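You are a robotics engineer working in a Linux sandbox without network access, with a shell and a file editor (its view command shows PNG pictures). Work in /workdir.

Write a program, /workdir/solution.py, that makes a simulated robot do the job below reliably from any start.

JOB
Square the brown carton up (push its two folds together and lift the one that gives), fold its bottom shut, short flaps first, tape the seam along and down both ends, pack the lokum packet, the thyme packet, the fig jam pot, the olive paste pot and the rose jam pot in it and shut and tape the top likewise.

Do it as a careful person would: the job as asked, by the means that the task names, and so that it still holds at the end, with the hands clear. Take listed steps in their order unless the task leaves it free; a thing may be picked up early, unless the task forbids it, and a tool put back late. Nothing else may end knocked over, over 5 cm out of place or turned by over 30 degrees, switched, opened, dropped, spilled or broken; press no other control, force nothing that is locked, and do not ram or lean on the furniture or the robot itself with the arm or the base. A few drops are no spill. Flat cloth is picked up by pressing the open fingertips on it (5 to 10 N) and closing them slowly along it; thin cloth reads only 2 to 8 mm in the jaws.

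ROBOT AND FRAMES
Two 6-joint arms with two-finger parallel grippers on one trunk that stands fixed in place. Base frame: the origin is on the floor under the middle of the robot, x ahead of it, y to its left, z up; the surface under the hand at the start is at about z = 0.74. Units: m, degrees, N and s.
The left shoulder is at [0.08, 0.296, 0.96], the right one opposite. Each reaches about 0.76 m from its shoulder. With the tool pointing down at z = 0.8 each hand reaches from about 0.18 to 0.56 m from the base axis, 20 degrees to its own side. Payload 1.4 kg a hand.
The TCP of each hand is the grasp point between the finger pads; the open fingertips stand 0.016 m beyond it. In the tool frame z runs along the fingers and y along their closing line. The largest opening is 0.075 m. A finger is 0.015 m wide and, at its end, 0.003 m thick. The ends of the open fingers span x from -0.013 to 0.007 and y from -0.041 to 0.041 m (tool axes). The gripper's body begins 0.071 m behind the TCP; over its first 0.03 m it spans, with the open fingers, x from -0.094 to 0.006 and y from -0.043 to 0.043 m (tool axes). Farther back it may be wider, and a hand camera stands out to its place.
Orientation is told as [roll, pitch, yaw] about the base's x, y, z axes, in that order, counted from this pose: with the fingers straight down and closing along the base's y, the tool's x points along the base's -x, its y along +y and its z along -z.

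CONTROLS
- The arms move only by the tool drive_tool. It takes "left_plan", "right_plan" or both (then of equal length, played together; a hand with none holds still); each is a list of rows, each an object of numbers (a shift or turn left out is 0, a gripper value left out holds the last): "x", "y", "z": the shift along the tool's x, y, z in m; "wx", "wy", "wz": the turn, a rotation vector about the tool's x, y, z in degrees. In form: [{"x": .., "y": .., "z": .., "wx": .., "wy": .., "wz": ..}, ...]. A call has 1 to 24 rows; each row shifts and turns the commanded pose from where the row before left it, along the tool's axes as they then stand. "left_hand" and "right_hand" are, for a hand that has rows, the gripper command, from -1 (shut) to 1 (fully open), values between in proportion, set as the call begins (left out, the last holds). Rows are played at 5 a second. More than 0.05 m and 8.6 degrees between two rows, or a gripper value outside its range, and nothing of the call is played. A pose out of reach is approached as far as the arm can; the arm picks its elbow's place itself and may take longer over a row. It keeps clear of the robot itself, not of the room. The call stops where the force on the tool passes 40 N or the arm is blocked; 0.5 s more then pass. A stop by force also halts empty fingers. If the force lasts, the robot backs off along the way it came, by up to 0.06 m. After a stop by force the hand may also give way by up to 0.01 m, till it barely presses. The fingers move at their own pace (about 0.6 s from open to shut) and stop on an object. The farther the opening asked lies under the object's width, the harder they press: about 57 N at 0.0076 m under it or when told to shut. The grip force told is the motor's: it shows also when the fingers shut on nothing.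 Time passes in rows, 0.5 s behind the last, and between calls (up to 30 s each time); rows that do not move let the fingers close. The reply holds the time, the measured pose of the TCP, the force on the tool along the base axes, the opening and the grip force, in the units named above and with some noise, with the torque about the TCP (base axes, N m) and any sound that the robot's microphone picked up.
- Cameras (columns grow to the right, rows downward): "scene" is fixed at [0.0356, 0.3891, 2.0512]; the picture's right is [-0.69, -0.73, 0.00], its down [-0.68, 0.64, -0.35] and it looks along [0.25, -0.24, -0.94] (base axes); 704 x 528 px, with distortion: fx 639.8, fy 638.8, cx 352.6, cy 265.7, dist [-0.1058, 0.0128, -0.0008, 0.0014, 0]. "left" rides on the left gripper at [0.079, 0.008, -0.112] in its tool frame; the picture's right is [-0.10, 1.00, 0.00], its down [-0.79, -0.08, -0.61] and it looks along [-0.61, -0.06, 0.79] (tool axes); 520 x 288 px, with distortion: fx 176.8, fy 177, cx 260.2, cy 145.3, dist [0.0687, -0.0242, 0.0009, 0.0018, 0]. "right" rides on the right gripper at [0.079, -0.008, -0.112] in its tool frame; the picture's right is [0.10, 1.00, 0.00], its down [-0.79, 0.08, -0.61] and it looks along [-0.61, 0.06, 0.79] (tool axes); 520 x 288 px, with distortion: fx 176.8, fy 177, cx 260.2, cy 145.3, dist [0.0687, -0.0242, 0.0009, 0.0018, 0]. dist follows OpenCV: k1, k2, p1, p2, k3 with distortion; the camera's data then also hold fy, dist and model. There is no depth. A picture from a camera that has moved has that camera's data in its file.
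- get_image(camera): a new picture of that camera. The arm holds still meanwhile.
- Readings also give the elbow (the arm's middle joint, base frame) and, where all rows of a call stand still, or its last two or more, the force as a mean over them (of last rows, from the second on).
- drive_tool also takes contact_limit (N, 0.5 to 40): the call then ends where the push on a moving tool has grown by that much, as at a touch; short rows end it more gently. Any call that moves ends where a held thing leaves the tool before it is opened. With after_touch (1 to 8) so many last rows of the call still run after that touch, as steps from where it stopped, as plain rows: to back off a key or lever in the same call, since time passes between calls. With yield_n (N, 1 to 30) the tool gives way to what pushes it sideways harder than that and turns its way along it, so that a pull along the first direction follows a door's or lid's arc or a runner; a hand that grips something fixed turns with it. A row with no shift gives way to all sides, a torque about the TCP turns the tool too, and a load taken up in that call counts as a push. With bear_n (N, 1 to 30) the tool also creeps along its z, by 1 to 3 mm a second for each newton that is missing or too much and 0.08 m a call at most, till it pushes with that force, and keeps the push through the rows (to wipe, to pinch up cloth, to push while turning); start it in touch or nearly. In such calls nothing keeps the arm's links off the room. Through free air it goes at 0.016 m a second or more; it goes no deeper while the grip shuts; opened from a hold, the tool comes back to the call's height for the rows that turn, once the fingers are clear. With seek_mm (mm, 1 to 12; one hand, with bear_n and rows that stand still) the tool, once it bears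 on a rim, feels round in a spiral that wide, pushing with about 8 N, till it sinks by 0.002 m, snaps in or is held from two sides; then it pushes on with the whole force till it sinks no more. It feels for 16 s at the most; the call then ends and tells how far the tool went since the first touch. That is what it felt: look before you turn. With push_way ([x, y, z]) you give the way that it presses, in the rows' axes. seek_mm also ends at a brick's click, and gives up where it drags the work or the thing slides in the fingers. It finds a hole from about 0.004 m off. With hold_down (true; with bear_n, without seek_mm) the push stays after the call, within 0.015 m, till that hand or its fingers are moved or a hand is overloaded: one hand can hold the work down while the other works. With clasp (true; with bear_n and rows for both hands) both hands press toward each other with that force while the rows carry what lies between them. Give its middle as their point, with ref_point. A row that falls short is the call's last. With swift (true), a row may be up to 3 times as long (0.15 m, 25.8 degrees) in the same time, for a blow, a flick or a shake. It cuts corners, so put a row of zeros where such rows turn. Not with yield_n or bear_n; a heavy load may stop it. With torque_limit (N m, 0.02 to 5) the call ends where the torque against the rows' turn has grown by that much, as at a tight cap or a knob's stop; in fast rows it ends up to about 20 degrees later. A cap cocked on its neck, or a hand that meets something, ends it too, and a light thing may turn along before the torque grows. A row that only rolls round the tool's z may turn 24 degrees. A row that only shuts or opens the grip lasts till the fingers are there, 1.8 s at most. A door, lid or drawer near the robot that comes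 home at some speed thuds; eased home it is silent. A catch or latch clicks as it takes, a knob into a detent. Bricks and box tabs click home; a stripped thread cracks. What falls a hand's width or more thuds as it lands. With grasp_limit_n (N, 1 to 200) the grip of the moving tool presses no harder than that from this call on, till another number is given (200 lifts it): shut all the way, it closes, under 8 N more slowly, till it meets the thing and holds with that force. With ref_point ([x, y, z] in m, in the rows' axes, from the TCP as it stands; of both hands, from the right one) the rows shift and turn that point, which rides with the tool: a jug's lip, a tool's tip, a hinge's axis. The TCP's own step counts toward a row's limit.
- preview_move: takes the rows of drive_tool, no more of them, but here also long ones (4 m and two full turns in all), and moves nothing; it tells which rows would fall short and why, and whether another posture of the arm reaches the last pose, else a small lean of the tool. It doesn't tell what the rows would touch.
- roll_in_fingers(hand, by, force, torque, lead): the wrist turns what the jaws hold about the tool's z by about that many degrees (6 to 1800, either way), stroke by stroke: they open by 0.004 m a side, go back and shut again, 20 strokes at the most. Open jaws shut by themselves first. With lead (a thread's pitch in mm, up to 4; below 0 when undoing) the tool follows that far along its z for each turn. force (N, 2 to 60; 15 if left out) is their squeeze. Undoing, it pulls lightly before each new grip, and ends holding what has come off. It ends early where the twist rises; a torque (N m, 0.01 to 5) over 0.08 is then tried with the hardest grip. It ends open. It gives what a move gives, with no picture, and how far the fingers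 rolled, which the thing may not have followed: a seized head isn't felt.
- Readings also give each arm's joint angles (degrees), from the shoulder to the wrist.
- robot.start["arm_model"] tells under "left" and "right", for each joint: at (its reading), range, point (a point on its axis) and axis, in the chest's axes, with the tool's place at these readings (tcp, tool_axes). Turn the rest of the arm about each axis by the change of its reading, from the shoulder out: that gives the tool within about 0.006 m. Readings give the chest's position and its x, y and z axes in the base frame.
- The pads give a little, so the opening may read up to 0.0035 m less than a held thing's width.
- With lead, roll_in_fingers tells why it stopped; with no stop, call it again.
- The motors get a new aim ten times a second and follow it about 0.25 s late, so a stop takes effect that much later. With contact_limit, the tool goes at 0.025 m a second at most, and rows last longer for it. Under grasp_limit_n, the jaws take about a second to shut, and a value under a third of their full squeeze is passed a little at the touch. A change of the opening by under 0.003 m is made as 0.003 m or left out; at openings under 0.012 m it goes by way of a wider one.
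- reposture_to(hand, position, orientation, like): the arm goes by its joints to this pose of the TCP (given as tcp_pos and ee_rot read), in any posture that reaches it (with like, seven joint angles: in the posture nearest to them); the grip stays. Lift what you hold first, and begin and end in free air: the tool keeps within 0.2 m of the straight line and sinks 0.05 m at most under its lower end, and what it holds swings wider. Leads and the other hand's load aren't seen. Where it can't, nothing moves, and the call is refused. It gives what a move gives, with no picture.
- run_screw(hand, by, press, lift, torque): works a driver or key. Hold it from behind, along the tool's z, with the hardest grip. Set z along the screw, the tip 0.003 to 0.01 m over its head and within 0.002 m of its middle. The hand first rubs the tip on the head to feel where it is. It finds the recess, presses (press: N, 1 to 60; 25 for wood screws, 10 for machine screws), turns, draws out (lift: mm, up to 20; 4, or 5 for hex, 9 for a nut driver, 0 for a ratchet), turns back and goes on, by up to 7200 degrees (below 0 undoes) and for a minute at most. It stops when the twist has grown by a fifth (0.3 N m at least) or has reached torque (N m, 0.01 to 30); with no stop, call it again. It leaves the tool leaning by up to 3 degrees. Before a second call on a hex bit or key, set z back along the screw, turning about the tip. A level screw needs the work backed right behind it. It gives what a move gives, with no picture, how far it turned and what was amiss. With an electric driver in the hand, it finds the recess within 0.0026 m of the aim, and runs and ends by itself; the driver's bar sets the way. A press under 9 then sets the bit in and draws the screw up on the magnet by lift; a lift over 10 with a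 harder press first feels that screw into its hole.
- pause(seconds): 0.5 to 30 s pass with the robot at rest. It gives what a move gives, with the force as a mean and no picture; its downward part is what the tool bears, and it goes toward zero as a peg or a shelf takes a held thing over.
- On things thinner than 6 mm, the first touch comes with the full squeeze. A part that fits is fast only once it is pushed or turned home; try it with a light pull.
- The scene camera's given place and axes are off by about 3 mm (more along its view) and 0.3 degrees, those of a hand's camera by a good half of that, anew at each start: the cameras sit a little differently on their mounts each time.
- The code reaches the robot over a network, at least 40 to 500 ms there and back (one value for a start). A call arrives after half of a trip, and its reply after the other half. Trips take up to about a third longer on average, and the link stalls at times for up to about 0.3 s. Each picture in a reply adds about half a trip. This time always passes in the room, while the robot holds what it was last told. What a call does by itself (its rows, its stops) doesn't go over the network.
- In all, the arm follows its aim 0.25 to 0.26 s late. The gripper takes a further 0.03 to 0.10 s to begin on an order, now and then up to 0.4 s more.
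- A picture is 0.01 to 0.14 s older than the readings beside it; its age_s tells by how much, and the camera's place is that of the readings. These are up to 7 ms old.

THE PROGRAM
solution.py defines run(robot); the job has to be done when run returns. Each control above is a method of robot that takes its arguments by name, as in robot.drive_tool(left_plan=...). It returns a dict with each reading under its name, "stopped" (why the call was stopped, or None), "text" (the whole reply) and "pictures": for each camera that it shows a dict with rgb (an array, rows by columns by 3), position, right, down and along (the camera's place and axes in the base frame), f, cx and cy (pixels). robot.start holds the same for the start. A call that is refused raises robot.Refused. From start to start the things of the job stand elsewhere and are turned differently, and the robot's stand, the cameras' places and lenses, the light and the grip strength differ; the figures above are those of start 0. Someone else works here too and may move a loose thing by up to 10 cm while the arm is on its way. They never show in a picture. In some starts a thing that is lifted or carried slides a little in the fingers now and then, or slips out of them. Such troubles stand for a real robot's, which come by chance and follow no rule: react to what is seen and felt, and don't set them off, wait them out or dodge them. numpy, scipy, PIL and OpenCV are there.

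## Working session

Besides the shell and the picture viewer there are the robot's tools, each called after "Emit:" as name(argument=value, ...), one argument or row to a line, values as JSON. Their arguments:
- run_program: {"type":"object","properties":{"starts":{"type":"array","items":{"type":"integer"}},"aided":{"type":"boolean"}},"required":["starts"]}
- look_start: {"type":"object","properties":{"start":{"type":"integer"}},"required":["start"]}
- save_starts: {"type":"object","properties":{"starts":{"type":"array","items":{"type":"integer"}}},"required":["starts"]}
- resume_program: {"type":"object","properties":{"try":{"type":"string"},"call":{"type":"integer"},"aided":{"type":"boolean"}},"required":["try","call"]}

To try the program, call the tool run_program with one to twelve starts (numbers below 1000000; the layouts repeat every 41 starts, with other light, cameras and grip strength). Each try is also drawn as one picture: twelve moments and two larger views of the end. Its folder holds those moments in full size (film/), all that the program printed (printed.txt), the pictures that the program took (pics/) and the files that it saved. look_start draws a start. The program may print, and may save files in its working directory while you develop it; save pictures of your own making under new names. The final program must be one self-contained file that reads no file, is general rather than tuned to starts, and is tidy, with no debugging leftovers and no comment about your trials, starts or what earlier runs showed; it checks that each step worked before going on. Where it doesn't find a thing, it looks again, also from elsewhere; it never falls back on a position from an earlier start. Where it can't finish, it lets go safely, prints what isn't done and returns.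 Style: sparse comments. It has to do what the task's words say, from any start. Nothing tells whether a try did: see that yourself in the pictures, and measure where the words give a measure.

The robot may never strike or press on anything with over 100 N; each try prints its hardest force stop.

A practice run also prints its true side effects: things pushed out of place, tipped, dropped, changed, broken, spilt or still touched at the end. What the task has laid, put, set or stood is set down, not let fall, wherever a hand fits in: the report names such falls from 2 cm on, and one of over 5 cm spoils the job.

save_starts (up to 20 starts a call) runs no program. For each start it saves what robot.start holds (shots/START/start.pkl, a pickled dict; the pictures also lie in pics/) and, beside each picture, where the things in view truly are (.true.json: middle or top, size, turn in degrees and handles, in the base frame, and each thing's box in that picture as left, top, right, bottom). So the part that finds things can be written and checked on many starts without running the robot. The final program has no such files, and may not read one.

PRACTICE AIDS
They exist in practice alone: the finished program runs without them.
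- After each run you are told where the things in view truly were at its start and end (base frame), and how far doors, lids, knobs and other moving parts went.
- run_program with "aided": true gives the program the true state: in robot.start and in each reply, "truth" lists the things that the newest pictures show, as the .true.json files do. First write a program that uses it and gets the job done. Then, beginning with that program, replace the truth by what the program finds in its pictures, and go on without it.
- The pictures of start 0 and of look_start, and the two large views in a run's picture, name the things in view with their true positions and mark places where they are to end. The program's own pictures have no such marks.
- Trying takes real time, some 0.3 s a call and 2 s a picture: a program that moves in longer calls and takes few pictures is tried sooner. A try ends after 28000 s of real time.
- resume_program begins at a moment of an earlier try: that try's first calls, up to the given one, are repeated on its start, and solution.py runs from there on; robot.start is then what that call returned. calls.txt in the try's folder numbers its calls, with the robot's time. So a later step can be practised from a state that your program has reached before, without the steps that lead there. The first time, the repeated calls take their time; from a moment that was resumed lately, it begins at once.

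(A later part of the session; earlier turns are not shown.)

View /workdir/v/a.png

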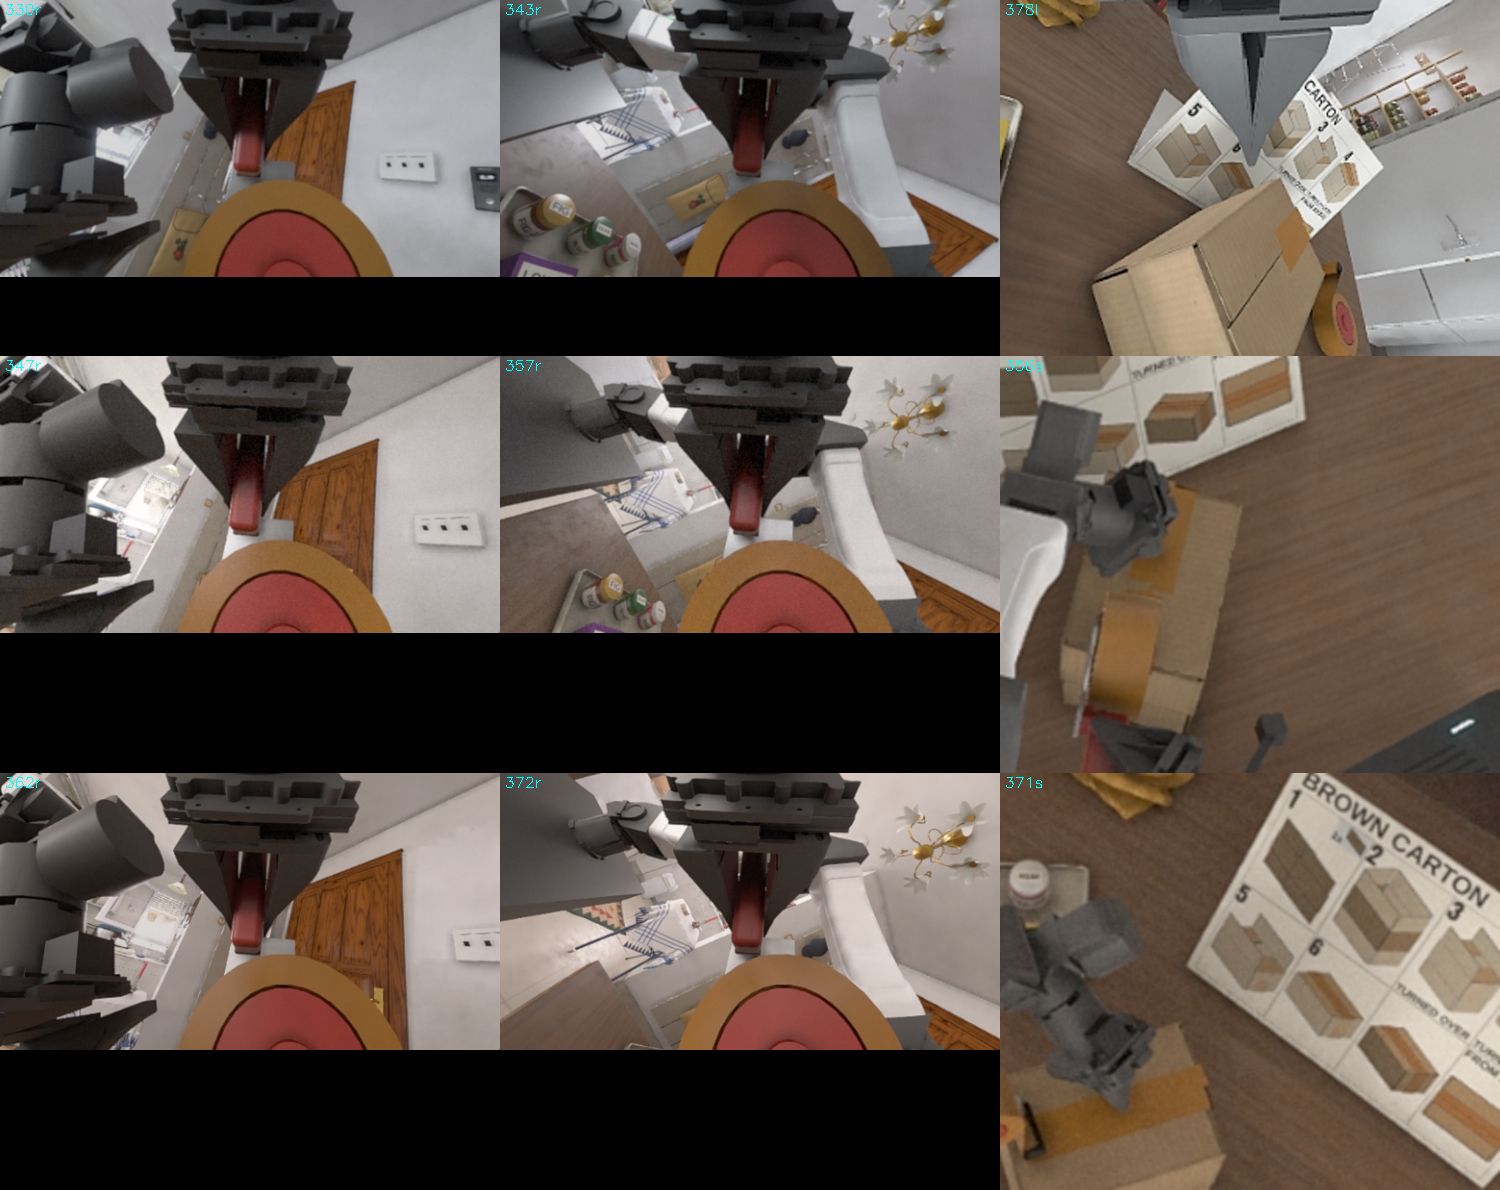

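```bash
cd /workdir && ls -la && wc -l core.py carton.py plan.py sight.py eyes.py room.py work.py table.py steps.py
```

```text
total 388
drwxr-xr-x  11 agent agent  4096 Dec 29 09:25 .
drwxr-xr-x  22 root  root   4096 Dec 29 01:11 ..
drwxr-xr-x   2 agent agent  4096 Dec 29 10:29 __pycache__
-rw-r--r--   1 agent agent  6285 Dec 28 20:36 base.py
-rw-r--r--   1 agent agent   699 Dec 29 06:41 build.py
drwxr-xr-x   2 agent agent  4096 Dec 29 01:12 cal
-rw-r--r--   1 agent agent  3025 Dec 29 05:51 carton.py
-rw-r--r--   1 agent agent  1468 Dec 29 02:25 carton_old.py
-rw-r--r--   1 agent agent 14835 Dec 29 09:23 core.py
-rw-r--r--   1 agent agent  2190 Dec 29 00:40 dev.py
-rw-r--r--   1 agent agent  9241 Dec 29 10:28 devjob.py
-rw-r--r--   1 agent agent  5002 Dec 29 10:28 dry.py
-rw-r--r--   1 agent agent   264 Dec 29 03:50 ed.py
-rw-r--r--   1 agent agent  7287 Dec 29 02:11 eyes.py
-rw-r--r--   1 agent agent  3739 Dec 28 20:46 fitflat.py
-rw-r--r--   1 agent agent  3911 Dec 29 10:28 harness.py
-rw-r--r--   1 agent agent 33144 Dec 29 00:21 job.py
-rw-r--r--   1 agent agent  1137 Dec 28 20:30 kin.py
-rw-r--r--   1 agent agent  7089 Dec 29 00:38 lab.py
-rw-r--r--   1 agent agent  8973 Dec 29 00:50 layouts.pkl
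-rwxr-xr-x   1 agent agent   373 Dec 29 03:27 lg.sh
-rwxr-xr-x   1 agent agent   695 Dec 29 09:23 lq.sh
drwxr-xr-x   2 agent agent  4096 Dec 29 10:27 old
drwxr-xr-x   2 agent agent  4096 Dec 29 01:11 pics
-rw-r--r--   1 agent agent  4555 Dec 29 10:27 plan.py
-rw-r--r--   1 agent agent  1148 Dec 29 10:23 pn.py
-rw-r--r--   1 agent agent 42448 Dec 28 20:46 poseerr.pkl
-rw-r--r--   1 agent agent  1060 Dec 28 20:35 pv.py
-rw-r--r--   1 agent agent  8937 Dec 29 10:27 room.py
drwxr-xr-x 124 agent agent  4096 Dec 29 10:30 runs
drwxr-xr-x  42 agent agent  4096 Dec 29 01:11 shots
-rw-r--r--   1 agent agent 14637 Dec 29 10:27 sight.py
-rw-r--r--   1 agent agent    91 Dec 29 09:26 solution.py
drwxr-xr-x   3 agent agent  4096 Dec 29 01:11 start0
-rw-r--r--   1 agent agent 39815 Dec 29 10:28 steps.py
-rw-r--r--   1 agent agent    91 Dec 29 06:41 stub.py
drwxr-xr-x   3 agent agent  4096 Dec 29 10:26 t
-rw-r--r--   1 agent agent  1279 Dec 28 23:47 t.py
-rw-r--r--   1 agent agent 14574 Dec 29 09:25 table.py
-rw-r--r--   1 agent agent  1255 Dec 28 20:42 truecam.py
drwxr-xr-x   2 agent agent  4096 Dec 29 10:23 v
-rw-r--r--   1 agent agent 15110 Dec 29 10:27 work.py
   400 core.py
    59 carton.py
   100 plan.py
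   288 sight.py
   133 eyes.py
   183 room.py
   274 work.py
   251 table.py
   708 steps.py
  2396 total
```

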